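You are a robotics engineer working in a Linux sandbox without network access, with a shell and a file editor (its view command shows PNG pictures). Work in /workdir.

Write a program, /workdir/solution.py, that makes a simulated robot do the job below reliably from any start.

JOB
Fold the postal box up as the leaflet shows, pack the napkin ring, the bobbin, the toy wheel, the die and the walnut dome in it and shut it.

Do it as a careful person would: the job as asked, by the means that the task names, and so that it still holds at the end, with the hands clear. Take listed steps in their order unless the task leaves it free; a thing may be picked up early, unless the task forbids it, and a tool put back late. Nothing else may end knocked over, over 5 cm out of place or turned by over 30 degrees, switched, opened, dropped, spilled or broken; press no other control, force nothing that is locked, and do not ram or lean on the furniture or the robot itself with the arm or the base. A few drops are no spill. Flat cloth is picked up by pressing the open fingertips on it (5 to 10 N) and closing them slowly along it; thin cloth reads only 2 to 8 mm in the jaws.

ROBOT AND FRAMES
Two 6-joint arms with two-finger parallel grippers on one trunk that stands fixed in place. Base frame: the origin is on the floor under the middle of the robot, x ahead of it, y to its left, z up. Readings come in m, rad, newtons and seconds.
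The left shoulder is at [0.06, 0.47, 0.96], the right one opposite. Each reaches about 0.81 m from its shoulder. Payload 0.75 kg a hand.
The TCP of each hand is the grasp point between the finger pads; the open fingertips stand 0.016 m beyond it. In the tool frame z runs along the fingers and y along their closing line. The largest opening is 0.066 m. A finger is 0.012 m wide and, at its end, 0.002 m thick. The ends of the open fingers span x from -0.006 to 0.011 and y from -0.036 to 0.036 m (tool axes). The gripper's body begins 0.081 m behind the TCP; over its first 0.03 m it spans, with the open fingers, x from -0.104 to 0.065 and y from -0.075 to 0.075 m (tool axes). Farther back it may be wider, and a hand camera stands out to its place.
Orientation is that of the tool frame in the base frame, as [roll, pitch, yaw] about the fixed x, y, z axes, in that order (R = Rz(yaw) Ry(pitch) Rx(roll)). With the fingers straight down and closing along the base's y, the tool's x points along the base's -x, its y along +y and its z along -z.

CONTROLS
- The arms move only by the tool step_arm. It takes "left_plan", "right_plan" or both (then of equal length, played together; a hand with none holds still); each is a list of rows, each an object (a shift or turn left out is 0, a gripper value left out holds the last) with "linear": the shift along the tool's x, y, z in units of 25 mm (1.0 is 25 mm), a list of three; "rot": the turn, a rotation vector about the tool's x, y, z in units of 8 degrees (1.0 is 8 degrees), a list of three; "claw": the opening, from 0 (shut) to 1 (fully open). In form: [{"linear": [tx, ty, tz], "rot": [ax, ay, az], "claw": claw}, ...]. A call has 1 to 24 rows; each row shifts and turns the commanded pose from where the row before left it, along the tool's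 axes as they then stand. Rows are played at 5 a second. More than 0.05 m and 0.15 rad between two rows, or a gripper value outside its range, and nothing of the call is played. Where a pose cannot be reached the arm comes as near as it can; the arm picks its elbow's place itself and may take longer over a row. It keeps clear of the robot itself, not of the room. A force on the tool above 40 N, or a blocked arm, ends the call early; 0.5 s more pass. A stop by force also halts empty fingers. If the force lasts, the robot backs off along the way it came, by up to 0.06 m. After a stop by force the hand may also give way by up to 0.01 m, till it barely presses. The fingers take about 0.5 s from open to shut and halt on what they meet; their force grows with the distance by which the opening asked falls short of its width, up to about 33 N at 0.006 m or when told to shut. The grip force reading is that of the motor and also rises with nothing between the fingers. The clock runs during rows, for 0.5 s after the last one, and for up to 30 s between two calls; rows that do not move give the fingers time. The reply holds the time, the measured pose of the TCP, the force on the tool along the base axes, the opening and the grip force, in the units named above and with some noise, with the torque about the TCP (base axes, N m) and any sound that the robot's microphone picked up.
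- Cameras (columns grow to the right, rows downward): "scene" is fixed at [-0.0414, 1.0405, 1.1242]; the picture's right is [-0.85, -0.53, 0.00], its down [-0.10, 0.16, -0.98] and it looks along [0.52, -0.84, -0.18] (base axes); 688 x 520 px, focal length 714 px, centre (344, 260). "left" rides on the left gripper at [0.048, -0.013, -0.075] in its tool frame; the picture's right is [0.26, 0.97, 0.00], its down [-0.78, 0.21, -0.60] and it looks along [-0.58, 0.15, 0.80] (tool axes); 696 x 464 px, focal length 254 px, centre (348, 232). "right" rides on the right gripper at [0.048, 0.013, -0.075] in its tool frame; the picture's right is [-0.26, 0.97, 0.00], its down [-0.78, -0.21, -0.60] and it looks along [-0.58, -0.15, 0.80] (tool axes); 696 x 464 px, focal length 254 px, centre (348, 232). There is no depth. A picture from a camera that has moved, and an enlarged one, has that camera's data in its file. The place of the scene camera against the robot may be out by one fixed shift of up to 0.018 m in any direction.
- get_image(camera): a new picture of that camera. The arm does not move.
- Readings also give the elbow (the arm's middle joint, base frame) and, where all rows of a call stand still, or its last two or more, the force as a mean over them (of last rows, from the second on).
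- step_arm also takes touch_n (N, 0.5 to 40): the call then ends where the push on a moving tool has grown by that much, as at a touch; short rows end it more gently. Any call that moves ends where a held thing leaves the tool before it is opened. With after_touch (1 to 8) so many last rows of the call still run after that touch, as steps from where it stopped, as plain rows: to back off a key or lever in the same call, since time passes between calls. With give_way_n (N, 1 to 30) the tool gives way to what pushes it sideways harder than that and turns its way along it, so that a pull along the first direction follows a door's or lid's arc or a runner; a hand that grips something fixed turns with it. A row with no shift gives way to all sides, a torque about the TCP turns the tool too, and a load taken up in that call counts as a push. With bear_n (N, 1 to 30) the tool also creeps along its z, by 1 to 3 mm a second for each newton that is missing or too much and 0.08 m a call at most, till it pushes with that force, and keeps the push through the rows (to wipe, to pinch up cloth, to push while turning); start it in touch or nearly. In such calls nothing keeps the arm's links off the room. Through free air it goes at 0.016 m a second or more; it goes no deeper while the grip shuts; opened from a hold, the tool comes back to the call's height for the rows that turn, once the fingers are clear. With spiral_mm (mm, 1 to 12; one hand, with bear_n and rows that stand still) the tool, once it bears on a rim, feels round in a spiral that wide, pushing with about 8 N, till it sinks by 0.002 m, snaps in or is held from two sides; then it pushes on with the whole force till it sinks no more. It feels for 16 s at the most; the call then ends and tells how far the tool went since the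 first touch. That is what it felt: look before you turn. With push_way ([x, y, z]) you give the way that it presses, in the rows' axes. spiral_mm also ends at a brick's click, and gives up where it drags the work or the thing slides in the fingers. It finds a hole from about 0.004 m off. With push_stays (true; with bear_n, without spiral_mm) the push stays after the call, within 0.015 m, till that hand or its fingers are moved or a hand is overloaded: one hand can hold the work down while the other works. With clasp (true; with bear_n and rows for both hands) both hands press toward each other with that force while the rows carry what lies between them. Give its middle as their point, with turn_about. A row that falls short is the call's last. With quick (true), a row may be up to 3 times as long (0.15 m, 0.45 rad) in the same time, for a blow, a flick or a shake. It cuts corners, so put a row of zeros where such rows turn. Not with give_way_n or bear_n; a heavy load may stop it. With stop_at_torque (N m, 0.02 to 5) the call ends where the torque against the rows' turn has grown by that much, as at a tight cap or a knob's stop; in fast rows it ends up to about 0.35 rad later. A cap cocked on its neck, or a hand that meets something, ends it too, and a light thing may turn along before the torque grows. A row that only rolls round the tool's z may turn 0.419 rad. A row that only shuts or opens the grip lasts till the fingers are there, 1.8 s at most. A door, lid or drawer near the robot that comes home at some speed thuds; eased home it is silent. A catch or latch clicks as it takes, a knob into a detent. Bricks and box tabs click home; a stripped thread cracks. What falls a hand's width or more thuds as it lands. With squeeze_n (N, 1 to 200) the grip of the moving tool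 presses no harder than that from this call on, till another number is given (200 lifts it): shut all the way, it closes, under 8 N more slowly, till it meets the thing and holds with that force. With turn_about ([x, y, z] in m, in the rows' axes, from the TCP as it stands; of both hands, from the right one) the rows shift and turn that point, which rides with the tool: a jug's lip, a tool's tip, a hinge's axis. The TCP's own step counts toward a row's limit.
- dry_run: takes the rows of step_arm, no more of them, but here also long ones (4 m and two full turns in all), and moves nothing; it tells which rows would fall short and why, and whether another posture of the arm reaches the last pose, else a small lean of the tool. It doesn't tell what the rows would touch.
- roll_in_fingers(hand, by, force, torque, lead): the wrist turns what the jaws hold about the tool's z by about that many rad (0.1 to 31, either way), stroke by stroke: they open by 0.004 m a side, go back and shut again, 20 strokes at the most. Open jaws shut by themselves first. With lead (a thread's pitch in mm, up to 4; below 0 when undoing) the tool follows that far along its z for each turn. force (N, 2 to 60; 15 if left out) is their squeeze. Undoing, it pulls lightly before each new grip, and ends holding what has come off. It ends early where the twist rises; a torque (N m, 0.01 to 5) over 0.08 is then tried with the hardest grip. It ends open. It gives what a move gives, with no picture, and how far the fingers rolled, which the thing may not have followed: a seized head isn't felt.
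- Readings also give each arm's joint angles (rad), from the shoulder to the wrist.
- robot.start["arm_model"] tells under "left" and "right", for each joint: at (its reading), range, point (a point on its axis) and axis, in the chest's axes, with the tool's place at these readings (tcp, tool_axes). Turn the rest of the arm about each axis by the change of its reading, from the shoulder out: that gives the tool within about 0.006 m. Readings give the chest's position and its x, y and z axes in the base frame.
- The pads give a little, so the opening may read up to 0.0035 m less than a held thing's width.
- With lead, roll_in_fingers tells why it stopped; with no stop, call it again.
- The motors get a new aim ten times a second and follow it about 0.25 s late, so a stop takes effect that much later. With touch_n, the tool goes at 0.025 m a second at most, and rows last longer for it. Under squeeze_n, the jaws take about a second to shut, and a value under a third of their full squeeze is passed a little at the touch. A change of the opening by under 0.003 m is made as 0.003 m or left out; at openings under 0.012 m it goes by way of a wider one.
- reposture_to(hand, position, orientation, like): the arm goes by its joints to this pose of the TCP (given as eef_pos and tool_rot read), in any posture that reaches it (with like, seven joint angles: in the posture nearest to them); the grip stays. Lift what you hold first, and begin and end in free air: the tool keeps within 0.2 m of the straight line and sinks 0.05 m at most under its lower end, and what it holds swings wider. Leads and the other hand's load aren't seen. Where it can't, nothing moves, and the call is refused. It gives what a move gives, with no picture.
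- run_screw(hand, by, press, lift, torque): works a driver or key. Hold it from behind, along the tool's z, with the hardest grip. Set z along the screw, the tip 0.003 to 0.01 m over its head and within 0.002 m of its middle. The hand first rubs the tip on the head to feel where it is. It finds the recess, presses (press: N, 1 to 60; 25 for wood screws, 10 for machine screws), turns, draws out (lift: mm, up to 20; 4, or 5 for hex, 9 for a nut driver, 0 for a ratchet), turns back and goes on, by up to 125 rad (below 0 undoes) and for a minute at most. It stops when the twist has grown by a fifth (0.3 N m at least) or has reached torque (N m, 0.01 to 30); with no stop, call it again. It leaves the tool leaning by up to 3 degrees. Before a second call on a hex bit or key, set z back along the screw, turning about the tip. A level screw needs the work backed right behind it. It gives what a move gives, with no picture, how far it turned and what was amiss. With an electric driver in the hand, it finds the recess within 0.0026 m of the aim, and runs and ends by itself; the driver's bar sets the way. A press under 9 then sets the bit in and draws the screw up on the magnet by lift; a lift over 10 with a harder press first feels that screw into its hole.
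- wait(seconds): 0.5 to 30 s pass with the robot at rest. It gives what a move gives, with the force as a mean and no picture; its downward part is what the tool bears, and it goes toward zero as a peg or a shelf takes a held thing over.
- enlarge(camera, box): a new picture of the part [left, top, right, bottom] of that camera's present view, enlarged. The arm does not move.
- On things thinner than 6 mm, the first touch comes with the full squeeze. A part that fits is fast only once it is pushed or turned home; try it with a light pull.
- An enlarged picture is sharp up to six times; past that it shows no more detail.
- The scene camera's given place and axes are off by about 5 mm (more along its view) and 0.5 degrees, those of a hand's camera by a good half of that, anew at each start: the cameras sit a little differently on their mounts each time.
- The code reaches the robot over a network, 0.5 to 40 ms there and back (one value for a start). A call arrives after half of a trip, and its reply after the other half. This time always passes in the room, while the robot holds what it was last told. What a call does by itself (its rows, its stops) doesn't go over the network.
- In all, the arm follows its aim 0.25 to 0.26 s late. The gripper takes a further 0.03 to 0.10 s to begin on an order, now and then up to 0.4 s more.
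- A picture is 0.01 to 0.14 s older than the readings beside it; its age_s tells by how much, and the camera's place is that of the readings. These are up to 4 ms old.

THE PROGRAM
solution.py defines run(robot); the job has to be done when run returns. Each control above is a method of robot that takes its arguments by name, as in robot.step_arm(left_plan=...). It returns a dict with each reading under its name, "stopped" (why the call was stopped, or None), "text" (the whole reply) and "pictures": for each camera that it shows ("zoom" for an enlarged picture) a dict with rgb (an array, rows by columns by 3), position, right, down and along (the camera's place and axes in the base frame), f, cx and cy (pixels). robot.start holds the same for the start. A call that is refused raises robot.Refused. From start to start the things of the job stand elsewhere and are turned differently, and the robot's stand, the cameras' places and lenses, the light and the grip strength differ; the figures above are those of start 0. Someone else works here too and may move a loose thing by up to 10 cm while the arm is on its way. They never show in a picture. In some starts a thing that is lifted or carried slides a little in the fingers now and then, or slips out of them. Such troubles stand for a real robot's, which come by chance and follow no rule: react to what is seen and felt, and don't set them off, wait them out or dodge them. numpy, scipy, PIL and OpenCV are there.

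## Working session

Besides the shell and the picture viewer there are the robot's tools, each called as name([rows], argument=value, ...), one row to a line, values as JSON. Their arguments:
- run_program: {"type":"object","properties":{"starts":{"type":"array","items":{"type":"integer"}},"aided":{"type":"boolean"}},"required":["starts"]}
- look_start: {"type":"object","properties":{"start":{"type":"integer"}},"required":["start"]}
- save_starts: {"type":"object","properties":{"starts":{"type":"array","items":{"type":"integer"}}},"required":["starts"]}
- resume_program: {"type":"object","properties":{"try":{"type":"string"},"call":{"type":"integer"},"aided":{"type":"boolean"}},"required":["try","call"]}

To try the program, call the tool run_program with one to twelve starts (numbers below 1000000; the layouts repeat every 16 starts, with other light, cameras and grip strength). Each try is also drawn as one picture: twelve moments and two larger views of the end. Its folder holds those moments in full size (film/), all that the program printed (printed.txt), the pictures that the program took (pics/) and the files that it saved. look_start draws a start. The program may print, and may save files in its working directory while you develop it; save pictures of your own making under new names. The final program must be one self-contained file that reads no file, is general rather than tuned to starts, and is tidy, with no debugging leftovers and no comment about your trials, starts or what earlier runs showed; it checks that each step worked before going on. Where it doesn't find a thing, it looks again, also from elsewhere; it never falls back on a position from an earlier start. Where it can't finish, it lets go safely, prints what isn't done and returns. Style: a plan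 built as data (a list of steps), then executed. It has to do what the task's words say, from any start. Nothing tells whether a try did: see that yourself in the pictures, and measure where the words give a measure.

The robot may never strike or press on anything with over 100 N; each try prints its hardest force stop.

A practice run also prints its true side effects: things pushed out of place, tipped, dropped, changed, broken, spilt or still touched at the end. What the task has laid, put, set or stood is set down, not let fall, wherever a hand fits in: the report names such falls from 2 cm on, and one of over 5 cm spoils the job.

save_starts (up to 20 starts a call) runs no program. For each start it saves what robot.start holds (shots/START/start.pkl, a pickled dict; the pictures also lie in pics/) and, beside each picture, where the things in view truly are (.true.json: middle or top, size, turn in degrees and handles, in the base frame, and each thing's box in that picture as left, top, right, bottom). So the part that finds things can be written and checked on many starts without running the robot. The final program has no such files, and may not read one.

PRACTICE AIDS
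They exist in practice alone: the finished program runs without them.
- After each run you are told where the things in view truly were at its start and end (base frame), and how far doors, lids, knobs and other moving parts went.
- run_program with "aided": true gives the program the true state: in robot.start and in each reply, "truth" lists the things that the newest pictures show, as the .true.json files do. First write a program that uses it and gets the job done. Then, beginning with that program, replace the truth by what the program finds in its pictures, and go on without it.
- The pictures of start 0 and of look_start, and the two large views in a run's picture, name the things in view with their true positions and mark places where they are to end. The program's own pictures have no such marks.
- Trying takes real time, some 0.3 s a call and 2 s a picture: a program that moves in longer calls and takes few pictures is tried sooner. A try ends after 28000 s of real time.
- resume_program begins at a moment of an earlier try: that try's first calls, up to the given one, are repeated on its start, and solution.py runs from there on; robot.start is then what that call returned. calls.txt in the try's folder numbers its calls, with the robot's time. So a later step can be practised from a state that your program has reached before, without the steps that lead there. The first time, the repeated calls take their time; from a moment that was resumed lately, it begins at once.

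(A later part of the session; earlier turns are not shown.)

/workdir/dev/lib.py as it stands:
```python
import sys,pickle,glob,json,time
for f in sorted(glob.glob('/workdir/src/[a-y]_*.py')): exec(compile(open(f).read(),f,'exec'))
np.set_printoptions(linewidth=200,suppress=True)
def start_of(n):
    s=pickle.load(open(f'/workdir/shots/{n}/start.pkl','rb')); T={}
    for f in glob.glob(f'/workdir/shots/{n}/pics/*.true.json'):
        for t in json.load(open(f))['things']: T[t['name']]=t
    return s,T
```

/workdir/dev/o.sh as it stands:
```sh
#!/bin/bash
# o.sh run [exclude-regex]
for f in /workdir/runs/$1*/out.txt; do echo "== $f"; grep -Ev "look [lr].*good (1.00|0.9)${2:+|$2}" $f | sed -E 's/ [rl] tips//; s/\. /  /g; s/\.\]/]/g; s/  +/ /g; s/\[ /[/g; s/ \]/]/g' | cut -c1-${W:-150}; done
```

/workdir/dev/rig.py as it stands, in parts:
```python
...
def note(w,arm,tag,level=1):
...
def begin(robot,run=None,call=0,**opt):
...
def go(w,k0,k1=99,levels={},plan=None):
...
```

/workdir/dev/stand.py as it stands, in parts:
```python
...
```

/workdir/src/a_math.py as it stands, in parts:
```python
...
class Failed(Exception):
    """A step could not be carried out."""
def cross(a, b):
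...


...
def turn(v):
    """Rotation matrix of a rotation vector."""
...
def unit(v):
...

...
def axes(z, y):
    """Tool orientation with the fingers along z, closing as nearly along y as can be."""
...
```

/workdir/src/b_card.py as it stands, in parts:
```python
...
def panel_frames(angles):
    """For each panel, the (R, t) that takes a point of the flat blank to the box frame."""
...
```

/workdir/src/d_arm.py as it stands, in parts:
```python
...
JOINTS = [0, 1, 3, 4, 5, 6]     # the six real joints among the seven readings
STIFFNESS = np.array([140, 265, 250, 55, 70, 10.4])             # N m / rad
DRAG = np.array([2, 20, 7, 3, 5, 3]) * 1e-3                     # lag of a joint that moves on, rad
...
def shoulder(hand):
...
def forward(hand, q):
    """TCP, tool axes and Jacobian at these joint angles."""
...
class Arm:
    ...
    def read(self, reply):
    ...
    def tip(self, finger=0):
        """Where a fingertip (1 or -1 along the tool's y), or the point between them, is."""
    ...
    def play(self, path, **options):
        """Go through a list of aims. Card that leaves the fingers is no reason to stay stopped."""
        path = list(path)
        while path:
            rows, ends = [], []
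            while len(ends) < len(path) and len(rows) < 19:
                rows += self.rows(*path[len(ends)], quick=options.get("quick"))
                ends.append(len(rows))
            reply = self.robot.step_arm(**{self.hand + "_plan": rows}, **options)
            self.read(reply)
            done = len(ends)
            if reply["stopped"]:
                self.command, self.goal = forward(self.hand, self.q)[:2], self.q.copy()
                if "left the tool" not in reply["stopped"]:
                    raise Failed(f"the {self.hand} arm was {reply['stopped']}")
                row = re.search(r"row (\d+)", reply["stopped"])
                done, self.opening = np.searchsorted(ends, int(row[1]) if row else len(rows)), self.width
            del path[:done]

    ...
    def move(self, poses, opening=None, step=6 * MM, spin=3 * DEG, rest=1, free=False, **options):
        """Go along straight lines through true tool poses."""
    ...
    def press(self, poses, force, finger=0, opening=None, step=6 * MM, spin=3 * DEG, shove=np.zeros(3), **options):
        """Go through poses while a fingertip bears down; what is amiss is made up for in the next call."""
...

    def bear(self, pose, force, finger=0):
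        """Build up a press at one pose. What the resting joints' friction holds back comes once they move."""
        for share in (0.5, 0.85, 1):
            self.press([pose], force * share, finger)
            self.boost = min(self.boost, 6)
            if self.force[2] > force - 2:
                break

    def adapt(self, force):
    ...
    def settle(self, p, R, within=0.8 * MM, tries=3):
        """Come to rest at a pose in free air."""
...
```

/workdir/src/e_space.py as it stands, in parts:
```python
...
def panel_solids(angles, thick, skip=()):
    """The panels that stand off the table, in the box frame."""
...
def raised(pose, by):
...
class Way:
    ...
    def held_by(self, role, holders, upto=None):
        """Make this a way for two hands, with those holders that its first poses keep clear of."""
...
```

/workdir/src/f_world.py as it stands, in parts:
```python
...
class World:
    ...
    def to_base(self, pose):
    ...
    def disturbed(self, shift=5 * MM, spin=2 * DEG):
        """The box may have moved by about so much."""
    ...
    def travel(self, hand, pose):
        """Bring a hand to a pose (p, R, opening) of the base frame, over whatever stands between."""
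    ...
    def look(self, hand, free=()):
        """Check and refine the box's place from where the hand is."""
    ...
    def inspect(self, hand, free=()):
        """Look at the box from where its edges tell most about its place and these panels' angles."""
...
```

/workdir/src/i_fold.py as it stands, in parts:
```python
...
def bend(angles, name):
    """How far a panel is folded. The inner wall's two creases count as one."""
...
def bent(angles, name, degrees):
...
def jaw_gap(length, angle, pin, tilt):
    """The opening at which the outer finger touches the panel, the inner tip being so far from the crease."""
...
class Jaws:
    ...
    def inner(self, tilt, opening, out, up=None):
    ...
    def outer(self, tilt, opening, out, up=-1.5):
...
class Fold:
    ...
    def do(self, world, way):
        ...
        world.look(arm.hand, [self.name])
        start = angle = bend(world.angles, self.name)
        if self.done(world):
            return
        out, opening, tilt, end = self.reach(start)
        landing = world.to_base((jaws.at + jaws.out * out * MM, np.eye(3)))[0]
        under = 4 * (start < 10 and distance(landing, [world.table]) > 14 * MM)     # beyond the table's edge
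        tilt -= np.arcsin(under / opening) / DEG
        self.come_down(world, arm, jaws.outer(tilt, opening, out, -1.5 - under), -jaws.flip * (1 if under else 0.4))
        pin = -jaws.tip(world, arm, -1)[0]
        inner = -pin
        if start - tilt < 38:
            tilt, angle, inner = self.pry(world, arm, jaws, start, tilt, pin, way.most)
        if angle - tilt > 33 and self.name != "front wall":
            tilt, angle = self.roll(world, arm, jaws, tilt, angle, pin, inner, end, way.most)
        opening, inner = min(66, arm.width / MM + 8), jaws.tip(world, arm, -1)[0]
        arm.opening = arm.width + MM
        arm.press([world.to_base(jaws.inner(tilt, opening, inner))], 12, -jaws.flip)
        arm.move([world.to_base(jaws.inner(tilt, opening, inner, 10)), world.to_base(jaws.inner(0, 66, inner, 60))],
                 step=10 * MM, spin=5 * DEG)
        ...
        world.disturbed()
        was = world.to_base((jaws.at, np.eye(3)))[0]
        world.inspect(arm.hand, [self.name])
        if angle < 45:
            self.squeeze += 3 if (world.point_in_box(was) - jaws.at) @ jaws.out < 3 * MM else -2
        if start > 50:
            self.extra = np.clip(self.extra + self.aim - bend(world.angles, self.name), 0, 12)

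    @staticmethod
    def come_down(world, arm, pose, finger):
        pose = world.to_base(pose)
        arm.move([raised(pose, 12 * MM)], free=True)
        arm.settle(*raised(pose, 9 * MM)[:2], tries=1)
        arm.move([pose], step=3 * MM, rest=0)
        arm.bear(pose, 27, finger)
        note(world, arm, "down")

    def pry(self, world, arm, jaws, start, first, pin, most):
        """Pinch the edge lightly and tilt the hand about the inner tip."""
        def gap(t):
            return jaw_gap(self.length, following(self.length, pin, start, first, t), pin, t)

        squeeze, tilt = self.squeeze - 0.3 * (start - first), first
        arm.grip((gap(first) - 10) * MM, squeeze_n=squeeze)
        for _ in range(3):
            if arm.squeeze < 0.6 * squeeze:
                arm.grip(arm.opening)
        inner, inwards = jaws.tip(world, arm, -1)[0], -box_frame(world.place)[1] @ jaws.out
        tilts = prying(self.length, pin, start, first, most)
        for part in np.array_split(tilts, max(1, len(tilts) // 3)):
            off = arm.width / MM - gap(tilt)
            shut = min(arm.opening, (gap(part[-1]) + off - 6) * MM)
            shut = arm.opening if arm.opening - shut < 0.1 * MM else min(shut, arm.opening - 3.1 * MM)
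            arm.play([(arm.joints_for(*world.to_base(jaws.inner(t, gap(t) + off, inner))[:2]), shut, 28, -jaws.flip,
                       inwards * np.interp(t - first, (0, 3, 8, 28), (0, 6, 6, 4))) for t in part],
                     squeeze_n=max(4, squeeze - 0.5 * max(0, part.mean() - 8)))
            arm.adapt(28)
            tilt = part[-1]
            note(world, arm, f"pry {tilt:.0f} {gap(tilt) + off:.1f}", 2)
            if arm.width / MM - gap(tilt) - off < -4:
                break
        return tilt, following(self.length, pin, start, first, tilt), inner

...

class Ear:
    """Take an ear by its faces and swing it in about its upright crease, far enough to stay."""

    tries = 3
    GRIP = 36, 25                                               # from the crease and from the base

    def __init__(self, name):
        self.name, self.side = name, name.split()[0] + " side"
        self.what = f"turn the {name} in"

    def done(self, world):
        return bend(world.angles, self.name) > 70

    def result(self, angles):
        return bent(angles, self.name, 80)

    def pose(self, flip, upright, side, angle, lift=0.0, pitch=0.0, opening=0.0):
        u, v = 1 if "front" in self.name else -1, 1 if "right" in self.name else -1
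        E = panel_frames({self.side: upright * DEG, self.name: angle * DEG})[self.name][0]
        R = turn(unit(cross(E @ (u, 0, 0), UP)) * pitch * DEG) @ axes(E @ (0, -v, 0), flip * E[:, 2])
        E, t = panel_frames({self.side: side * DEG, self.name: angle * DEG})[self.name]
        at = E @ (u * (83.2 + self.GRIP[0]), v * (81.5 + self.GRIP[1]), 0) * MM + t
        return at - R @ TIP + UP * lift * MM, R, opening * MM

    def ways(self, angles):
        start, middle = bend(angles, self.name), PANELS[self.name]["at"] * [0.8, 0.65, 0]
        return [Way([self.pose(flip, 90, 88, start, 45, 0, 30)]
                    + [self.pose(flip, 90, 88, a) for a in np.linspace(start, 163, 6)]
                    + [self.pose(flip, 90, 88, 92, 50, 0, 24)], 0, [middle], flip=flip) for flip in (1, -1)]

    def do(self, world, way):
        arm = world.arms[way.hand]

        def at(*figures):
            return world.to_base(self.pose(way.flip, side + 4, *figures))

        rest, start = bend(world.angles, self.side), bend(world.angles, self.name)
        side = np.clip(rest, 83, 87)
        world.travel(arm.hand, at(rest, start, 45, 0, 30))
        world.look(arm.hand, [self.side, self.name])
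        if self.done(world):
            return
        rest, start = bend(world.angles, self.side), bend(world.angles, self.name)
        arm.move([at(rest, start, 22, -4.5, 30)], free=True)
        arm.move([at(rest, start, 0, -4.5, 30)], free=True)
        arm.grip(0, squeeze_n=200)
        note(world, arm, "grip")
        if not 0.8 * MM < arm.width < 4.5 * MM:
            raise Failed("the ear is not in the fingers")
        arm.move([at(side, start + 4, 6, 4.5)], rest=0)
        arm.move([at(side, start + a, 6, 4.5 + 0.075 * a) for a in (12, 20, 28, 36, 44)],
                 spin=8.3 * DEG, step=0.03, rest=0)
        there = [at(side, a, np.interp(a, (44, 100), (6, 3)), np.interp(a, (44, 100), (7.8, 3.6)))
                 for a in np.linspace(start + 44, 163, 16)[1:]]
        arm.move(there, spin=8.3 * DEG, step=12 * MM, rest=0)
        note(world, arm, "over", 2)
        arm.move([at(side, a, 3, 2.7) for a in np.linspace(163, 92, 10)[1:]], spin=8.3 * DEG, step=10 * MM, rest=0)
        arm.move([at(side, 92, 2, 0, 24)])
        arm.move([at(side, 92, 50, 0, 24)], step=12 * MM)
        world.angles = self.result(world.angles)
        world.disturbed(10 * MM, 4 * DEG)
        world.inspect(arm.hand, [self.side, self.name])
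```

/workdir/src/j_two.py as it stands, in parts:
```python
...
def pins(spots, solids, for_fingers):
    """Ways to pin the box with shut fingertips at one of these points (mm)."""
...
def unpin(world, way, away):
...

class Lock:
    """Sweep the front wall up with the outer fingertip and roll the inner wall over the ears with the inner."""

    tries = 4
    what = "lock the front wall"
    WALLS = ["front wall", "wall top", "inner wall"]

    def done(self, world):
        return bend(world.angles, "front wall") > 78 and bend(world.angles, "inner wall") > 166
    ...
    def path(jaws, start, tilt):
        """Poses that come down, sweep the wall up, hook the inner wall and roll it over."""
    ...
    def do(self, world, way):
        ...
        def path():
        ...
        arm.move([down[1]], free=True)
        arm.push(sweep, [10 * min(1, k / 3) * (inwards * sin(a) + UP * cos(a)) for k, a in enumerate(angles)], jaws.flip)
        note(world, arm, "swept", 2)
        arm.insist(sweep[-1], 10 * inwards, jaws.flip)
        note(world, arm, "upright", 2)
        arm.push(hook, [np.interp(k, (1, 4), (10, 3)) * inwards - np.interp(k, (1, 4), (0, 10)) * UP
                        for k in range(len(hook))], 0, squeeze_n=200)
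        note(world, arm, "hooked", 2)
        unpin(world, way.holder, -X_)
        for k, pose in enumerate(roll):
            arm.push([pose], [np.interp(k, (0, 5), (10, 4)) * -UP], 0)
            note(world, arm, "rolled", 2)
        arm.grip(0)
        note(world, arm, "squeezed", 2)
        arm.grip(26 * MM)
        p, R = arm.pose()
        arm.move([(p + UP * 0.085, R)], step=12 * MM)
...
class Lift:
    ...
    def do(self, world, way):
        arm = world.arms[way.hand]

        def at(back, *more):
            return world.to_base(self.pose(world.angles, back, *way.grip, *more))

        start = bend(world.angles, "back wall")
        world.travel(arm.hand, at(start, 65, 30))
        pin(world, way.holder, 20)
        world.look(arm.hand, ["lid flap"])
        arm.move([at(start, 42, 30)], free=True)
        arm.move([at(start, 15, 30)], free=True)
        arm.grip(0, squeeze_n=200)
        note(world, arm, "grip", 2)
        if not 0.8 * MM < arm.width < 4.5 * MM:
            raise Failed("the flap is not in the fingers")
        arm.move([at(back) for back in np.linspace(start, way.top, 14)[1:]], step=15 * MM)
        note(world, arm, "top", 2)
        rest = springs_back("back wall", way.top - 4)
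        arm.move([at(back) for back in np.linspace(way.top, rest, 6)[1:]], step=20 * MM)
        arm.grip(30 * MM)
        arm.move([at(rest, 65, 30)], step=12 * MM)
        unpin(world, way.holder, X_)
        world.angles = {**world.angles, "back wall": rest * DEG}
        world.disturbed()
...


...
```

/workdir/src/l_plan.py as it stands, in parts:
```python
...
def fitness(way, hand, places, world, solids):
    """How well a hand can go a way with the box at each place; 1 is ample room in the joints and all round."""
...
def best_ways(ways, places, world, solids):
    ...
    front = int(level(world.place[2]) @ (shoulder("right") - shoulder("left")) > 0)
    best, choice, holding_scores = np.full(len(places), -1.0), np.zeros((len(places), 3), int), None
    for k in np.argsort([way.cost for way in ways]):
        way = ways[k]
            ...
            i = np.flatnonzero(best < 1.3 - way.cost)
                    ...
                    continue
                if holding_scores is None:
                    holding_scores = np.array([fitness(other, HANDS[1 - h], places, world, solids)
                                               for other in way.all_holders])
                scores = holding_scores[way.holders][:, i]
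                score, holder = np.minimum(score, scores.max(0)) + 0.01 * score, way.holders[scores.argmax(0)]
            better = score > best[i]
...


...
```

```bash
cd /workdir; python - <<'E'
import re
p='src/d_arm.py'; s=open(p).read()
s=s.replace("STIFFNESS = np.array([140, 265, 250, 55, 70, 10.4])             # N m / rad","STIFFNESS = np.array([140, 265, 250, 55, 170, 24])              # N m / rad")
s=s.replace('''    def bear(self, pose, force, finger=0):
        """Build up a press at one pose. What the resting joints' friction holds back comes once they move."""
        for share in (0.5, 0.85, 1):
            self.press([pose], force * share, finger)
            self.boost = min(self.boost, 6)
            if self.force[2] > force - 2:
                break
''','''    def bear(self, pose, force, finger=0, shares=(0.5, 0.85, 1)):
        """Build up a press at one pose. What the resting joints' friction holds back comes once they move."""
        for share in shares:
            self.press([pose], force * share, finger)
            self.boost = min(self.boost, 3)
            if self.force[2] > force - 2:
                break
''')
s=s.replace('''        if reply["stopped"]:
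            self.command, self.goal = forward(self.hand, self.q)[:2], self.q.copy()
''','''        if reply["stopped"]:
            self.command, self.goal = forward(self.hand, self.q)[:2], self.q.copy()
            if "left the tool" not in reply["stopped"]:
                raise Failed(f"the {self.hand} arm was {reply['stopped']}")
''') if False else s
s=s.rstrip('\n')+'''
            if "left the tool" not in reply["stopped"]:
                raise Failed(f"the {self.hand} arm was {reply['stopped']}")
'''
open(p,'w').write(s)
p='src/i_fold.py'; s=open(p).read()
old=s[s.index("        self.come_down(world, arm, jaws.outer(tilt"):s.index("        inner = -pin\n")]
new='''        finger = -jaws.flip * (1 if under else 0.4)
        pose = world.to_base(jaws.outer(tilt, opening, out, -1.5 - under))
        arm.move([raised(pose, 12 * MM)], free=True)
        arm.settle(*raised(pose, 9 * MM)[:2], tries=1)
        arm.move([pose], step=3 * MM, rest=0)
        arm.bear(pose, 11, finger, (1,))
        pin = -jaws.tip(world, arm, -1)[0]
        note(world, arm, "touch")
        if start - tilt < 38:
            pose = world.to_base(jaws.inner(tilt, min(opening - 3.1, jaw_gap(length, start, pin, tilt) + 1), -pin))
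            arm.press([pose], 11, finger, squeeze_n=8)
            note(world, arm, "closed")
            arm.boost = min(arm.boost, 3)
        arm.bear((*pose[:2], arm.opening), 26, finger, (0.8, 1))
        note(world, arm, "down")
        pin = -jaws.tip(world, arm, -1)[0]
'''
s=s.replace(old,new)
old=s[s.index("    @staticmethod\n    def come_down"):s.index("    def pry(self")]
s=s.replace(old,'')
open(p,'w').write(s)
E
tail -12 src/d_arm.py; cat > solution.py <<'E'
import sys; sys.path.insert(0,'/workdir/dev')
from rig import *
def run(robot):
    w,k=begin(robot,'065_start0',224); go(w,k,13)
E
cat /tmp/t4.py
```

```text
            if np.linalg.norm(now - p) < within and np.linalg.norm(turn_of(axes_now @ R.T)) < 0.7 * DEG:
                break

    def grip(self, opening, **options):
        rows = [{"linear": [0, 0, 0], "claw": opening / OPEN}, {"linear": [0, 0, 0]}]
        reply = self.robot.step_arm(**{self.hand + "_plan": rows}, **options)
        self.read(reply)
        self.opening = opening
        if reply["stopped"]:
            self.command, self.goal = forward(self.hand, self.q)[:2], self.q.copy()
            if "left the tool" not in reply["stopped"]:
                raise Failed(f"the {self.hand} arm was {reply['stopped']}")
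import sys; sys.path.insert(0,'/workdir/dev')
from stand import *
for n in map(int,sys.argv[1:]):
    w=offline(n); P=Planner(w); plan=make_plan(); print('start',n,len(P.places),w.place); t0=time.time(); ang=w.angles
    for s in plan:
        t=time.time(); ways=P.ways(s,ang); t1=time.time(); sc=P.table(s,ang)[2]; ang=s.result(ang); s.info=f'{len(ways):3d} ways {t1-t:.1f}s {time.time()-t1:.1f}s  ok {(sc>.3).sum():3d} max {sc.max():.2f}'
    t=time.time(); r=P.route(plan); print('time',t-t0,time.time()-t); B=w.table[1]
    for s,(pl,ways,ch,a,c) in zip(plan,r):
        way=chosen(ways,ch); print(f'{s.what[:34]:34s}',s.info,'| s,d',(pl[:2]@B[:2,:2]*[1,-1]).round(3),round(pl[2]/DEG),way.hand,f'cost {way.cost:.2f} score {1.3-c**(1/3):.2f}')
```

resume_program(try="065_start0", call=224, aided=true)

```text
start 0: the program ran to its end; ended at 422 s after 21 calls; force stops 1, the hardest at 40 N; side effects: none; picture: runs/068_start0/film.png
truly, at the start (base frame, m): postal box middle [0.539, -0.195, 0.741], turned 179.0 degrees; napkin ring middle [0.47, 0.077, 0.754], turned -84.0 degrees; postal box inside top [0.539, -0.196, 0.743], turned 179.0 degrees; bobbin middle [0.589, 0.221, 0.756], turned -76.0 degrees; toy wheel middle [0.591, 0.071, 0.75], turned -118.0 degrees; die middle [0.695, 0.192, 0.755], turned -42.0 degrees; walnut dome middle [0.663, 0.124, 0.754], turned -111.0 degrees; postal box right front ear middle [0.438, -0.083, 0.741], turned to -0.0 degrees (shut 90.0, open 0.0); cross divider middle [0.328, 0.602, 0.771], turned -90.0 degrees; cross divider middle [0.28, 0.602, 0.771], turned -90.0 degrees; postal box right side middle [0.436, -0.193, 0.741], turned to 0.0 degrees (shut 90.0, open 0.0); cross divider middle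 [0.376, 0.602, 0.771], turned -90.0 degrees; small slotted board middle [0.328, 0.603, 0.749], turned -90.0 degrees; postal box front wall middle [0.541, -0.086, 0.741], turned to -0.0 degrees (shut 90.0, open 0.0); postal box wall top middle [0.541, -0.061, 0.741], turned to 0.0 degrees (shut 90.0, open 0.0); postal box inner wall middle [0.541, -0.037, 0.741], turned to 0.0 degrees (shut 90.0, open 0.0)
truly, at the end (base frame, m): postal box middle [-0.05, -0.242, 0.065], turned 80.0 degrees; napkin ring middle [0.47, 0.077, 0.754], turned -84.0 degrees; bobbin middle [0.589, 0.221, 0.756], turned -76.0 degrees; toy wheel middle [0.591, 0.071, 0.75], turned -118.0 degrees; die middle [0.695, 0.192, 0.755], turned -42.0 degrees; walnut dome middle [0.663, 0.124, 0.754], turned -111.0 degrees; brass corner pin middle [0.299, 0.481, 0.788], turned -90.0 degrees; brass corner pin middle [0.299, 0.433, 0.788], turned -90.0 degrees; brass corner pin middle [0.347, 0.481, 0.788], turned -90.0 degrees; brass corner pin middle [0.347, 0.433, 0.788], turned -90.0 degrees; drilled pin block middle [0.323, 0.457, 0.758], turned -90.0 degrees; cross divider middle [0.28, 0.602, 0.771], turned -90.0 degrees; cross divider middle [0.328, 0.602, 0.771], turned -90.0 degrees; cross divider middle [0.376, 0.602, 0.771], turned -90.0 degrees; walnut bay lid middle [0.46, 0.468, 0.756], turned -90.0 degrees; pine bay lid middle [0.46, 0.608, 0.756], turned -90.0 degrees
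truly, parts that move: postal box right front ear turns from 90 (shut) to 0 (open) degrees: -0 at the start, -42.3 to 65.9 on the way, 11.9 at the end; postal box right side turns from 90 (shut) to 0 (open) degrees: 0 at the start, 0 to 152.8 on the way, 87.6 at the end; postal box front wall turns from 90 (shut) to 0 (open) degrees: -0 at the start, -13.1 to 2.2 on the way, -13.1 at the end; postal box wall top turns from 90 (shut) to 0 (open) degrees: 0 at the start, -1.8 to 0.9 on the way, -1.8 at the end; postal box inner wall turns from 90 (shut) to 0 (open) degrees: 0 at the start, -1.7 to 0.6 on the way, -1.7 at the end; postal box left front ear turns from 90 (shut) to 0 (open) degrees: -0 at the start, -31.1 to 0.5 on the way, -12.5 at the end; postal box left side turns from 90 (shut) to 0 (open) degrees: 0 at the start, 0 to 149.6 on the way, 86.9 at the end; postal box right back ear turns from 90 (shut) to 0 (open) degrees: 0 at the start, -42.7 to 0.9 on the way, -19.8 at the end
```

```bash
cd /workdir; dev/o.sh 068 | head -50; tail -5 runs/065_start0*/out.txt | cut -c1-220
```

```text
== /workdir/runs/068_start0/out.txt
MARK 224 0s 0s [6] turn the right front ear in
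 route from [-0.361 0.489] 91 -> here right cost 0.00 score 0.84 {'flip': -1} 
 229 grip: [117.1 96.2 24.7] [117.8 94.3 24.6] lag [-0.3 -0.5 -0.4] F [0 -1 4] w 2.0/0.0 sq 32
 233 over: [51.3 71.5 31.1] [50.7 73.2 31.1] lag [-2.1 0.1 -2.5] F [2 -4 -2] w 1.8/0.0 sq 33
 SOUND 236 heard: thud
 SOUND 237 heard: thud
 T 238 {box: (-0.05, -0.242, 350.0, 164)}
 SYNC place
 doubt 5.2 look: no fit
 route from [-0.242 -0.05] -10 -> [0.21 0.69] 79 left cost 0.00 score -1.52 {'flip': 1} 
Trying to turn the right front ear in: there is no place for the box where the hands can do this.
 doubt 1.3 242 look r n 305 good 0.00 dx [0 0 0] err [0 0] 0.0 
 route from [-0.242 -0.05] -10 -> [0.21 0.69] 79 left cost 0.00 score -1.52 {'flip': 1} 
Trying to turn the right front ear in: there is no place for the box where the hands can do this.
 doubt 0.7 245 look r n 307 good 0.00 dx [0 0 0] err [0 0] 0.0 
Traceback (most recent call last):
 File "/workdir/dev/rig.py", line 99, in go
 OPT['step']=k; OPT['level']=levels.get(k,1); mark(w,k,plan[k].what); carry_out(w,P,plan[k:])
 ~~~~~~~~~^^^^^^^^^^^^^^
 File "/workdir/src/m_run.py", line 42, in carry_out
 raise Failed(f"could not {step.what}")
lib.Failed: could not turn the right front ear in
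 218 roll 24 158 22.5: r tips [ 0.8 -34.8 3.6] [ 0.9 -57.6 13.9] lag [-1. -0.3 -0.7] F [ 0. -2. 24.] w 25.0/22.5 sq 8
 219 roll 2 179 18.3: r tips [ 0.7 -41.3 10.4] [ 0.6 -58.8 11.5] lag [-0.8 4.3 -8.2] F [-0. 4. 31.] w 17.6/18.3 sq 1
   T 224 {left front ear: -12, left side: 87, left back ear: -13, box: (0.491, -0.36, 91.0, 0)}
  doubt 2.1  224 look r n 329 good 0.93 dx [ 1.  -7.5  0.2] err [-2.2 -1.3] 0.3 {'left side': (86, 87)}
MARK 224 378s 240s  [6] end
```

View /workdir/runs/068_start0/film.png

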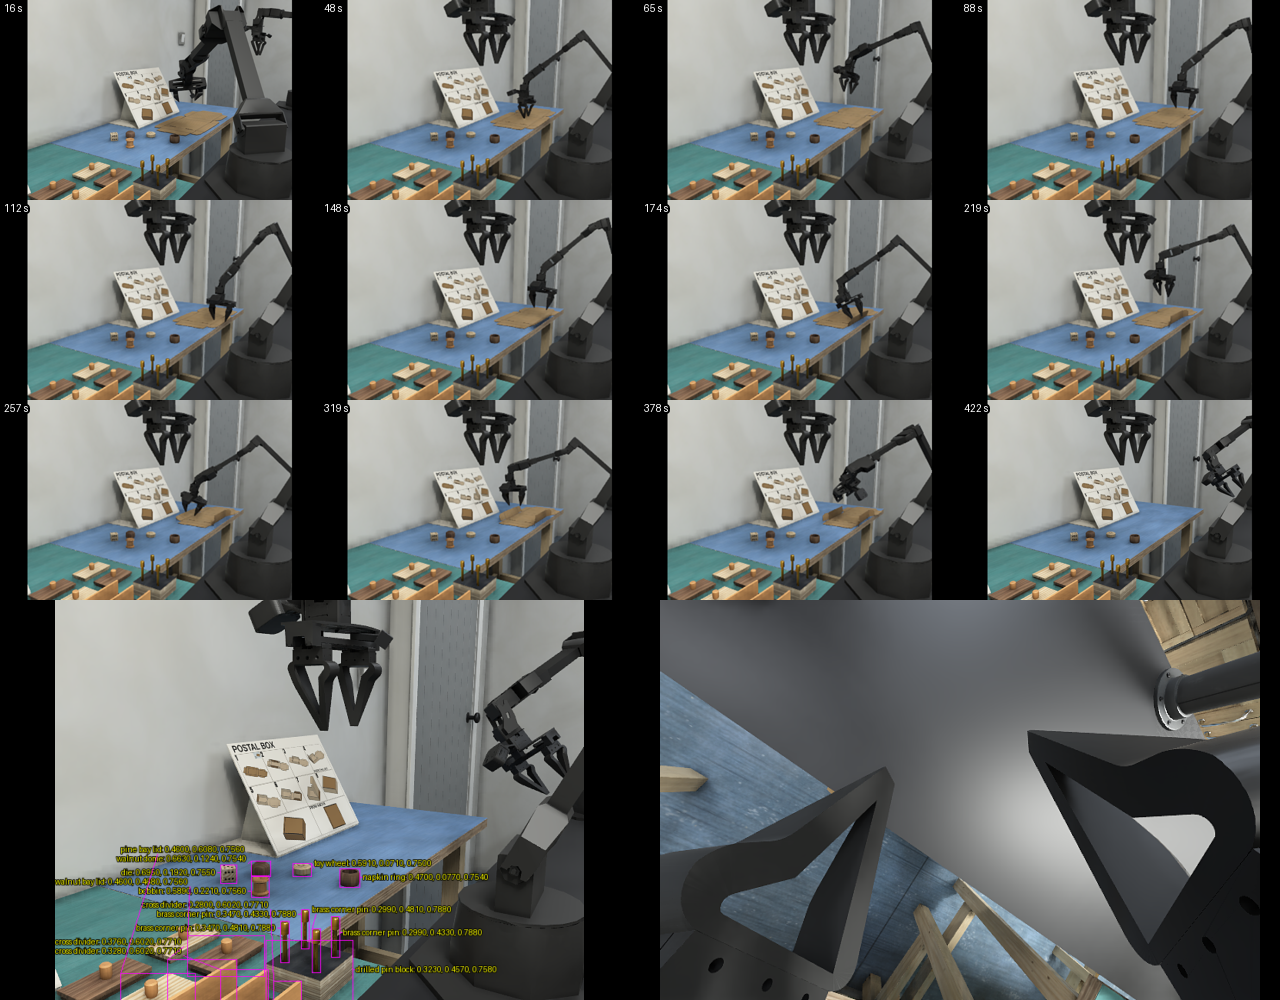

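```bash
cd /workdir; grep -n "def " dev/prim7.py dev/prim8.py dev/prim6.py dev/prim5.py | head -40; grep -l "ear" runs/05*/printed.txt runs/05*/out.txt runs/06[01]*/out.txt 2>/dev/null | head -20
```

```text
dev/prim7.py:2:def ear_pose(w,name,side,th,flip,rho,zt,lean=0):
dev/prim7.py:7:def margin(a,poses):
dev/prim7.py:11:def ear2(w,h,name,end=158,N=8,rho=36,zt=26,up=87):
dev/prim7.py:23:    def total(s): return (s.w.ang.get(s.name,0)+(s.name=='inner wall')*s.w.ang.get('wall top',0))/DEG
dev/prim7.py:24:    def phi(s,tag):
dev/prim7.py:27:    def pry(s,end,N=29,S=13,d=20,B=7,talk=False):
dev/prim7.py:45:def ear2(w,h,name,end=160,N=14,rho=36,zt=26,up=86):
dev/prim7.py:48:    def at(s,t,z=0):
dev/prim7.py:59:def ear2(w,h,name,end=160,N=12,rho=36,zt=26,up=87,side=83):
dev/prim7.py:62:    def at(s,t,z=0):
dev/prim7.py:75:def ear2(w,h,name,end=163,rho=36,zt=26,up=87,side=84):
dev/prim7.py:78:    def at(s,t,z=0):
dev/prim7.py:88:def ear2(w,h,name,end=163,rho=36,zt=25,up=87,side=84,lift=3):
dev/prim7.py:91:    def at(s,t,z=0):
dev/prim7.py:104:def sweep_poses(name,pa,a0,a1,flip,lean=0,rho=33,r0=33):
dev/prim7.py:110:def sweep(w,h,name,pa,a0,a1,r0=33,N=14):
dev/prim7.py:121:def ear3(w,h,name):
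dev/prim7.py:123:def ear3(w,h,name,end=161,rho=36,zt=25,up=87,side=83,lift=6,pitch=9,N=9):
dev/prim7.py:126:    def at(s,t,z=0,k=0):
dev/prim8.py:2:def ear3(w,h,name,end=163,rho=36,zt=25,up=87,side=83,lift=6,pitch=9):
dev/prim8.py:5:    def at(s,t,z=0,k=0):
dev/prim8.py:19:    def __init__(s,w,name,along=0,flip=1,lean=0,h='right'):
dev/prim8.py:24:    def phi(s,tag):
dev/prim8.py:27:    def pry(s,end,N=29,S=13,d=20,B=6,talk=False,soft=(5,25)):
dev/prim8.py:45:    def roll(s,end,N=26,S=16,T=40,dmax=99):
dev/prim8.py:51:        def at(t,f,pre=3.5): o=needed(L,f,d,t); return (*s.pose(t,o-pre/3,-d),(o-pre)*MM)
dev/prim8.py:57:    def __init__(s,*a,**k):
dev/prim8.py:60:    def fold(s,end,N=28,S=13,d=27,T=44,talk=True):
dev/prim8.py:80:            def at(t,f,pre=1.5): o=needed(L,f,d,t); return (*s.pose(t,o-pre/2,v),(o-pre)*MM)
dev/prim8.py:86:def carry(w,h,frm,to,lean=20):
dev/prim8.py:90:def pin(w,h,at,back,lean,N,z=1.5):
dev/prim8.py:98:def unpin(w,h):
dev/prim8.py:100:def front_path():
dev/prim8.py:103:def front(w,h,holder):
dev/prim8.py:105:    def poses(l,part): return [(*l.outer(t,o,v,z),o*MM) for t,o,v,z in part]
dev/prim8.py:111:    def tell(tag): l.phi(tag); w.tell()
dev/prim8.py:121:    def ladder(s,end,rest,n=4,**k):
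dev/prim8.py:128:def reverse(w,l):
dev/prim6.py:2:def finger_pts(top=50):
dev/prim6.py:7:def straddle(P,Q,t,flip,lean=0):
runs/054_start14/printed.txt
runs/050_start14/out.txt
runs/051_start14/out.txt
runs/052_start14/out.txt
runs/053_start14/out.txt
runs/055_start14/out.txt
runs/056_start14/out.txt
runs/057_start14/out.txt
runs/058_start14/out.txt
runs/059_start14/out.txt
runs/060_start14/out.txt
runs/061_start14/out.txt
```

```bash
cd /workdir; sed -n 1,10p dev/prim7.py; sed -n 2,18p dev/prim8.py; for r in 056 057 058; do echo == $r; grep -i "ear" runs/${r}_start14/out.txt | cut -c1-200 | head -12; done
```

```text
from prim6 import *
def ear_pose(w,name,side,th,flip,rho,zt,lean=0):
    su=1 if 'front' in name else -1; sv=1 if 'right' in name else -1
    Rp,tp=panel_frames({name.split()[0]+' side':side*DEG,name:th*DEG})[name]
    R=axes(Rp@(0,-sv,0),flip*Rp[:,2])@turn(Y_*lean*DEG)
    return w.W(Rp@np.array([su*(83.2+rho),sv*(81.5+zt),0])*MM+tp-R@TIP,R)
def margin(a,poses):
    q=np.array([a.joints_for(*p[:2]) for p in poses])
    if np.isnan(q).any() or np.abs(np.diff(q,axis=0)).max(initial=0)>2: return -9
    return min((q[:,4]-.2).min(),(q[:,2]-.45).min(),(3.0-np.abs(q[:,5])).min(),(1.2-q[:,1]).min(),(2.15-q[:,4]).min())
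def ear3(w,h,name,end=163,rho=36,zt=25,up=87,side=83,lift=6,pitch=9):
    a=w.arms[h]; s0=w.ang[name.split()[0]+' side']/DEG; t0=w.ang.get(name,0)/DEG
    flip=max((1,-1),key=lambda f:margin(a,[ear_pose(w,name,up,t,f,rho,zt) for t in np.linspace(t0,end,9)]))
    def at(s,t,z=0,k=0):
        p,R=ear_pose(w,name,up,t,flip,rho,zt); p2,R2=ear_pose(w,name,s,t,flip,rho,zt); p0,R0=ear_pose(w,name,up,t,flip,0,zt)
        R=turn(unit(cross(p-p0,UP))*k*DEG)@R
        return p2+R2@TIP-R@TIP+UP*z*MM,R
    print('EAR',name,flip,round(s0),round(t0))
    a.swing(a.joints_for(*at(s0,t0,45)),.03); w.look(h,reaches=(24,16,10,6,4,3)); truth(w,h)
    a.move([at(s0,t0,22,-pitch/2)],free=True); a.move([at(s0,t0,0,-pitch/2)],free=True); a.grip(0,squeeze_n=200); w.rep(h,'grip')
    a.move([at(side,t0+4,lift,pitch/2)],rest=0)
    a.move([at(side,t0+t,lift,pitch*(.5+t/120)) for t in (12,20,28,36,44)],spin=8.3*DEG,step=.03,rest=0); w.rep(h,'break'); w.shot(h); w.tell()
    for ts in np.array_split(np.linspace(t0+44,end,16)[1:],3):
        a.move([at(side,t,np.interp(t,(44,100),(lift,3)),np.interp(t,(44,100),(pitch*.87,pitch*.4))) for t in ts],spin=8.3*DEG,step=12*MM,rest=0); w.rep(h,f'ear {ts[-1]:.0f}'); w.shot(h); w.tell()
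    a.move([at(side,t,3,pitch*.3) for t in np.linspace(ts[-1],92,10)[1:]],spin=8.3*DEG,step=10*MM,rest=0)
    a.move([(*at(side,92,2),.024)]); a.move([at(side,92,50)],step=12*MM); truth(w,h)
class Lev(Lev):
== 056
EAR left back ear 1 74 0
    TRUE {'left side': 74, 'right back ear': 80, 'right side': 79} [([0.466, -0.364, 0.741], -169.0, 0)]
    TRUE {'left side': 74, 'right back ear': 80, 'right side': 79} [([0.466, -0.364, 0.741], -169.0, 0)]
    TRUE {'left back ear': 3, 'back wall': -1, 'left side': 86, 'right back ear': 80, 'right side': 79} [([0.471, -0.361, 0.744], -171.0, 2)]
    TRUE {'left back ear': 42, 'back wall': -1, 'left side': 83, 'right back ear': 80, 'right side': 79} [([0.47, -0.362, 0.744], -171.0, 2)]
ear 83 tip [-86.4 -47.8  22.7] err [ 1.1  1.  -6.6] [ 1.1 -0.2  0.4] F [ 0.6 -2.   6.3] T [-0.01 -0.02  0.1 ] w 1.8 30.9 []
    TRUE {'left back ear': 76, 'back wall': 1, 'left side': 91, 'right back ear': 80, 'right side': 79} [([0.479, -0.353, 0.743], -175.0, 1)]
ear 122 tip [-65.1 -51.3  22.3] err [-1.   2.8 -6.3] [ 0.4 -0.1  0.9] F [-0.1  4.8 13.3] T [-0.26 -0.02  0.25] w 2.1 30.6 []
    TRUE {'left back ear': 80, 'left side': 92, 'right back ear': 80, 'right side': 79} [([0.535, -0.321, 0.741], 151.0, 0)]
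ear 161 tip [-47.9 -72.9  21.9] err [ 1.2  0.  -4.3] [ 0.  -0.1 -0.5] F [2.4 7.5 9.7] T [-0.38 -0.03  0.02] w 2.3 31.2 []
    TRUE {'left back ear': 122, 'left side': 93, 'right back ear': 80, 'right side': 79, 'front wall': 1} [([0.535, -0.321, 0.741], 151.0, 0)]
    TRUE {'left back ear': 54, 'left side': 74, 'right back ear': 80, 'right side': 79} [([0.536, -0.32, 0.742], 152.0, 0)]
== 057
EAR left back ear 1 74 0
    TRUE {'left side': 74, 'right back ear': 80, 'right side': 79} [([0.466, -0.364, 0.741], -169.0, 0)]
    TRUE {'left side': 74, 'right back ear': 80, 'right side': 79} [([0.466, -0.364, 0.741], -169.0, 0)]
    TRUE {'left back ear': 42, 'back wall': -1, 'left side': 84, 'right back ear': 80, 'right side': 79} [([0.47, -0.362, 0.744], -171.0, 2)]
ear 84 tip [-88.  -49.5  31.1] err [-0.9 -0.5 -2. ] [0.3 0.1 0.4] F [-1.7 -5.7 -1.7] T [0.13 0.07 0.05] w 1.8 31.6 []
    TRUE {'left back ear': 80, 'left side': 85, 'right back ear': 80, 'right side': 79} [([0.475, -0.36, 0.744], -172.0, 2)]
ear 123 tip [-64.1 -55.4  31. ] err [-0.7 -0.6 -0.4] [-0.1  0.2  0.3] F [0.5 4.3 1.2] T [ 0.17 -0.04  0.06] w 1.8 30.7 []
    TRUE {'left back ear': 119, 'left side': 86, 'right back ear': 80, 'right side': 79, 'front wall': 1} [([0.477, -0.36, 0.744], -173.0, 2)]
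ear 163 tip [-49.6 -74.4  28.5] err [-0.8 -0.3 -0.5] [-0.2  0.   0.3] F [1.  6.1 0.9] T [ 0.05 -0.07  0.06] w 1.8 30.7 []
    TRUE {'left back ear': 154, 'left side': 87, 'back wall': -1, 'right back ear': 80, 'right side': 79, 'front wall': 1} [([0.481, -0.355, 0.744], -177.0, 1)]
    TRUE {'left back ear': 80, 'left side': 74, 'right back ear': 80, 'right side': 79} [([0.482, -0.353, 0.742], -177.0, 0)]
EAR left front ear -1 74 0
== 058
    TRUE {'front wall': 1, 'left front ear': 80, 'right front ear': 78, 'left side': 75, 'right side': 79, 'left back ear': 79, 'right back ear': 80} [([0.503, -0.36, 0.742], -170.0, 0)]
    TRUE {'front wall': 1, 'left front ear': 80, 'right front ear': 78, 'left side': 75, 'right side': 79, 'left back ear': 79, 'right back ear': 80} [([0.503, -0.36, 0.742], -170.0, 0)]
    TRUE {'inner wall': 12, 'wall top': 2, 'right front ear': 78, 'left front ear': 80, 'right side': 79, 'left side': 75, 'right back ear': 80, 'left back ear': 79} [([0.509, -0.364, 0.742], -169.0, 
```

```bash
cd /workdir; python - <<'E'
p='src/i_fold.py'; s=open(p).read()
s=s[:s.index("\n\nclass Ear:")]
open(p,'w').write(s)
p='src/j_two.py'; s=open(p).read()
ear='''class Ear:
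    """Take an ear by its faces and swing it in about its upright crease, far enough to stay."""

    tries = 3
    GRIP = 36, 24                                               # from the crease and from the base

    def __init__(self, name):
        self.name, self.side = name, name.split()[0] + " side"
        self.what = f"turn the {name} in"

    def done(self, world):
        return bend(world.angles, self.name) > 68

    def result(self, angles):
        return bent(angles, self.name, 80)

    def pose(self, flip, lean, side, angle, lift=0.0, opening=0.0):
        u, v = 1 if "front" in self.name else -1, 1 if "right" in self.name else -1
        E, t = panel_frames({self.side: side * DEG, self.name: angle * DEG})[self.name]
        R = turn(unit(cross(E @ (u, 0, 0), UP)) * lean * DEG) @ axes(E @ (0, -v, 0), flip * E[:, 2])
        at = E @ (u * (83.2 + self.GRIP[0]), v * (81.5 + self.GRIP[1]), 0) * MM + t
        return at - R @ TIP + UP * lift * MM, R, opening * MM

    def ways(self, angles):
        start, corner = bend(angles, self.name), PANELS[self.name]["at"]
        spots = [spot for spot in ((160, 55, 1.5), (160, -55, 1.5), (40, 0, 1.5), (-170, 0, 1.5), (-270, 0, 1.5))
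                 if np.linalg.norm(np.array(spot) * MM - corner) > 0.14]
        holders, ways = pins(spots, panel_solids(angles, 8 * MM), panel_solids(angles, 4 * MM)), []
        for flip, role in product((1, -1), ("front", "back")):
            grip = flip, 0
            way = Way([self.pose(*grip, 87, start, 45, 30), *(self.pose(*grip, 87, a) for a in np.linspace(start, 163, 7)),
                       self.pose(*grip, 87, 92, 50, 24)], 0, [corner * [0.8, 0.65, 0]], grip=grip)
            ways.append(way.held_by(role, holders))
        return ways

    def do(self, world, way):
        arm = world.arms[way.hand]

        def at(*figures):
            return world.to_base(self.pose(*way.grip, *figures))

        world.travel(arm.hand, at(bend(world.angles, self.side), bend(world.angles, self.name), 45, 30))
        pin(world, way.holder, 20)
        world.look(arm.hand, [self.side, self.name])
        rest, start = bend(world.angles, self.side), bend(world.angles, self.name)
        side = np.clip(rest, 84, 87)
        arm.move([at(rest, start, 22, 30)], free=True)
        arm.move([at(rest, start, 0, 30)], free=True)
        arm.grip(0, squeeze_n=200)
        note(world, arm, "grip")
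        if not 0.8 * MM < arm.width < 4.5 * MM:
            raise Failed("the ear is not in the fingers")
        arm.move([at(side, a, 1) for a in np.linspace(start, 163, 23)[1:]], spin=8.3 * DEG, step=12 * MM, rest=0)
        note(world, arm, "over", 2)
        arm.move([at(side, a, 1) for a in np.linspace(163, 92, 10)[1:]], spin=8.3 * DEG, step=10 * MM, rest=0)
        arm.move([at(side, 92, 1, 24)])
        arm.move([at(side, 92, 50, 24)], step=12 * MM)
        unpin(world, way.holder)
        world.angles = self.result(world.angles)
        world.disturbed()
        world.inspect(arm.hand, [self.side, self.name])


'''
s=s.replace("class Lock:",ear+"class Lock:")
old=s[s.index("def unpin"):s.index("class Ear:")]
new='''def unpin(world, way):
    """Lift the pinning hand and draw it away from the other."""
    arm, other = world.arms[way.hand], world.arms[HANDS[way.hand == "left"]]
    p, R = arm.pose(arm.goal)
    away = unit(unit((p - other.pose()[0]) * [1, 1, 0]) + 0.5 * unit((shoulder(arm.hand) - p) * [1, 1, 0]))
    arm.move([(p + UP * 0.015, R), (p + UP * 0.06 + away * 0.02, R), (p + UP * 0.075 + away * 0.07, R)], step=20 * MM)


'''
s=s.replace(old,new)
s=s.replace("unpin(world, way.holder, -X_)","unpin(world, way.holder)").replace("unpin(world, way.holder, X_)","unpin(world, way.holder)")
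open(p,'w').write(s)
p='src/l_plan.py'; s=open(p).read()
s=s.replace("np.zeros((len(places), 3), int), None\n","np.zeros((len(places), 3), int), {}\n")
s=s.replace('''                if holding_scores is None:
                    holding_scores = np.array([fitness(other, HANDS[1 - h], places, world, solids)
                                               for other in way.all_holders])
                scores = holding_scores[way.holders][:, i]
''','''                if h not in holding_scores:
                    holding_scores[h] = np.array([fitness(other, HANDS[1 - h], places, world, solids)
                                                  for other in way.all_holders])
                scores = holding_scores[h][way.holders][:, i]
''')
open(p,'w').write(s)
E
python /tmp/t4.py 0 5 2>&1 | cut -c1-150
```

```text
/tmp/t4.py:9: RuntimeWarning: invalid value encountered in scalar power
  way=chosen(ways,ch); print(f'{s.what[:34]:34s}',s.info,'| s,d',(pl[:2]@B[:2,:2]*[1,-1]).round(3),round(pl[2]/DEG),way.hand,f'cost {way.cost:.2f} sco
start 0 982 [ 0.539      -0.195       1.55334303]
time 24.92349076271057 0.23557662963867188
fold the right side to 24 degrees  114 ways 0.1s 0.2s  ok 287 max 1.30 | s,d [-0.315  0.51 ] 89 right cost 0.00 score 1.30
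fold the right side to 55 degrees  114 ways 0.1s 0.2s  ok 277 max 1.30 | s,d [-0.315  0.51 ] 89 right cost 0.06 score 1.24
fold the right side to 84 degrees   84 ways 0.0s 0.2s  ok 301 max 1.30 | s,d [-0.315  0.51 ] 89 right cost 0.00 score 1.30
fold the left side to 24 degrees   114 ways 0.1s 0.2s  ok  90 max 1.24 | s,d [-0.315  0.51 ] 89 right cost 0.35 score 0.92
fold the left side to 55 degrees   114 ways 0.1s 0.2s  ok 109 max 1.30 | s,d [-0.315  0.51 ] 89 right cost 0.16 score 1.14
fold the left side to 84 degrees    84 ways 0.1s 0.2s  ok 186 max 1.30 | s,d [-0.315  0.51 ] 89 right cost 0.06 score 1.24
turn the right front ear in          4 ways 0.7s 2.1s  ok 110 max 1.31 | s,d [0.16  0.525] 101 left cost 0.00 score 1.18
turn the left front ear in           4 ways 0.7s 2.3s  ok   2 max 0.58 | s,d [0.16  0.525] 101 left cost 0.00 score 0.58
turn the right back ear in           4 ways 0.9s 2.8s  ok 161 max 1.31 | s,d [-0.24  0.51] 89 right cost 0.00 score 1.03
turn the left back ear in            4 ways 0.7s 2.9s  ok  19 max 1.18 | s,d [-0.24  0.51] 89 right cost 0.00 score 1.03
fold the inner wall to 16 degrees   16 ways 0.0s 0.1s  ok 383 max 1.30 | s,d [-0.24  0.51] 89 right cost 0.06 score 1.24
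fold the inner wall to 52 degrees   16 ways 0.0s 0.1s  ok 348 max 1.30 | s,d [-0.24  0.51] 89 right cost 0.06 score 1.24
fold the front wall to 13 degrees   14 ways 0.0s 0.1s  ok 514 max 1.30 | s,d [-0.24  0.51] 89 right cost 0.00 score 1.30
lock the front wall                 34 ways 1.4s 1.2s  ok  59 max 1.18 | s,d [-0.04  0.51] 89 left cost 0.13 score 1.18
fold the right lid wing to 50 degr 114 ways 0.1s 0.2s  ok 284 max 1.30 | s,d [-0.04  0.51] 89 right cost 0.21 score 1.09
fold the right lid wing to 88 degr  78 ways 0.1s 0.2s  ok 334 max 1.30 | s,d [-0.04  0.51] 89 right cost 0.00 score 1.30
fold the left lid wing to 50 degre  90 ways 0.1s 0.2s  ok 169 max 1.16 | s,d [-0.04  0.51] 89 right cost 0.14 score 0.67
fold the left lid wing to 88 degre  78 ways 0.1s 0.2s  ok 234 max 1.30 | s,d [-0.04  0.51] 89 right cost 0.00 score 1.16
fold the lid flap to 50 degrees     86 ways 0.1s 0.1s  ok 414 max 1.30 | s,d [-0.04  0.51] 89 right cost 0.00 score 1.30
fold the lid flap to 94 degrees     74 ways 0.1s 0.1s  ok 441 max 1.30 | s,d [-0.04  0.51] 89 right cost 0.00 score 1.30
lift the lid                        60 ways 2.2s 0.7s  ok  83 max 1.18 | s,d [-0.04  0.51] 89 right cost 0.07 score 1.03
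raise the back wall                 20 ways 0.6s 0.3s  ok 118 max 1.31 | s,d [-0.04  0.51] 89 right cost 0.00 score 1.03
pack the napkin ring                40 ways 0.2s 0.1s  ok 619 max 1.30 | s,d [-0.115  0.51 ] 89 right cost 0.06 score 1.19
pack the bobbin                     40 ways 0.0s 0.0s  ok 619 max 1.30 | s,d [-0.115  0.51 ] 89 right cost 0.06 score 1.19
pack the toy wheel                  40 ways 0.0s 0.0s  ok 619 max 1.30 | s,d [-0.115  0.51 ] 89 right cost 0.06 score 1.19
pack the die                        40 ways 0.0s 0.0s  ok 619 max 1.30 | s,d [-0.115  0.51 ] 89 right cost 0.06 score 1.19
pack the walnut dome                40 ways 0.0s 0.0s  ok 619 max 1.30 | s,d [-0.115  0.51 ] 89 right cost 0.06 score 1.19
shut the lid                        20 ways 1.1s 0.7s  ok  89 max 1.18 | s,d [-0.115  0.51 ] 89 right cost 0.00 score 1.18
start 5 759 [ 0.314     -0.273      0.6981317]
time 22.060636281967163 0.4845418930053711
fold the right side to 24 degrees  114 ways 0.1s 0.1s  ok 319 max 1.30 | s,d [0.175 0.34 ] 56 right cost 0.00 score 1.30
fold the right side to 55 degrees  114 ways 0.1s 0.1s  ok 320 max 1.30 | s,d [0.175 0.34 ] 56 right cost 0.00 score 1.30
fold the right side to 84 degrees   84 ways 0.1s 0.1s  ok 290 max 1.30 | s,d [0.175 0.34 ] 56 right cost 0.00 score 1.30
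fold the left side to 24 degrees   114 ways 0.1s 0.1s  ok 288 max 1.30 | s,d [0.175 0.34 ] 56 right cost 0.00 score 1.30
fold the left side to 55 degrees   114 ways 0.1s 0.2s  ok 323 max 1.30 | s,d [0.175 0.34 ] 56 right cost 0.00 score 1.30
fold the left side to 84 degrees    84 ways 0.0s 0.1s  ok 351 max 1.30 | s,d [0.175 0.34 ] 56 right cost 0.00 score 1.30
turn the right front ear in          4 ways 0.4s 1.7s  ok  77 max 1.31 | s,d [0.175 0.34 ] 56 left cost 0.00 score nan
turn the left front ear in           4 ways 0.6s 2.0s  ok  50 max 1.22 | s,d [0.125 0.37 ] 56 right cost 0.00 score 1.13
turn the right back ear in           4 ways 1.0s 2.1s  ok 267 max 1.31 | s,d [0.125 0.37 ] 56 right cost 0.00 score 0.58
turn the left back ear in            4 ways 1.0s 1.8s  ok 335 max 1.31 | s,d [0.125 0.37 ] 56 right cost 0.00 score 1.27
fold the inner wall to 16 degrees   16 ways 0.0s 0.0s  ok  62 max 0.95 | s,d [0.125 0.37 ] 56 right cost 0.35 score 0.79
fold the inner wall to 52 degrees   16 ways 0.0s 0.0s  ok 103 max 1.24 | s,d [0.125 0.37 ] 56 right cost 0.06 score 1.24
fold the front wall to 13 degrees   14 ways 0.0s 0.0s  ok 261 max 1.24 | s,d [0.125 0.37 ] 56 right cost 0.06 score 1.24
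lock the front wall                 34 ways 1.3s 1.0s  ok 128 max 1.18 | s,d [0.25 0.37] 56 left cost 0.13 score 1.18
fold the right lid wing to 50 degr 114 ways 0.1s 0.3s  ok 270 max 1.30 | s,d [0.25 0.37] 56 right cost 0.16 score 1.14
fold the right lid wing to 88 degr  78 ways 0.1s 0.2s  ok 284 max 1.30 | s,d [0.25 0.37] 56 right cost 0.06 score 1.20
fold the left lid wing to 50 degre  90 ways 0.1s 0.2s  ok 345 max 1.16 | s,d [0.25 0.37] 56 right cost 0.14 score 1.10
fold the left lid wing to 88 degre  78 ways 0.1s 0.2s  ok 429 max 1.30 | s,d [0.25 0.37] 56 right cost 0.00 score 1.30
fold the lid flap to 50 degrees     86 ways 0.1s 0.4s  ok 302 max 1.30 | s,d [0.25 0.37] 56 right cost 0.06 score 1.24
fold the lid flap to 94 degrees     74 ways 0.1s 0.3s  ok 335 max 1.30 | s,d [0.25 0.37] 56 right cost 0.06 score 1.24
lift the lid                        60 ways 2.3s 0.9s  ok 164 max 1.18 | s,d [0.25 0.37] 56 right cost 0.00 score 1.03
raise the back wall                 20 ways 0.6s 0.3s  ok 105 max 1.18 | s,d [0.25 0.37] 56 right cost 0.17 score 1.03
pack the napkin ring                40 ways 0.2s 0.1s  ok 376 max 1.30 | s,d [0.25 0.37] 56 right cost 0.00 score 1.30
pack the bobbin                     40 ways 0.0s 0.0s  ok 376 max 1.30 | s,d [0.25 0.37] 56 right cost 0.00 score 1.30
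pack the toy wheel                  40 ways 0.0s 0.0s  ok 376 max 1.30 | s,d [0.25 0.37] 56 right cost 0.00 score 1.30
pack the die                        40 ways 0.0s 0.0s  ok 376 max 1.30 | s,d [0.25 0.37] 56 right cost 0.00 score 1.30
pack the walnut dome                40 ways 0.0s 0.0s  ok 376 max 1.30 | s,d [0.25 0.37] 56 right cost 0.00 score 1.30
shut the lid                        20 ways 1.1s 0.3s  ok 208 max 1.18 | s,d [0.25 0.37] 56 right cost 0.07 score 1.18
```

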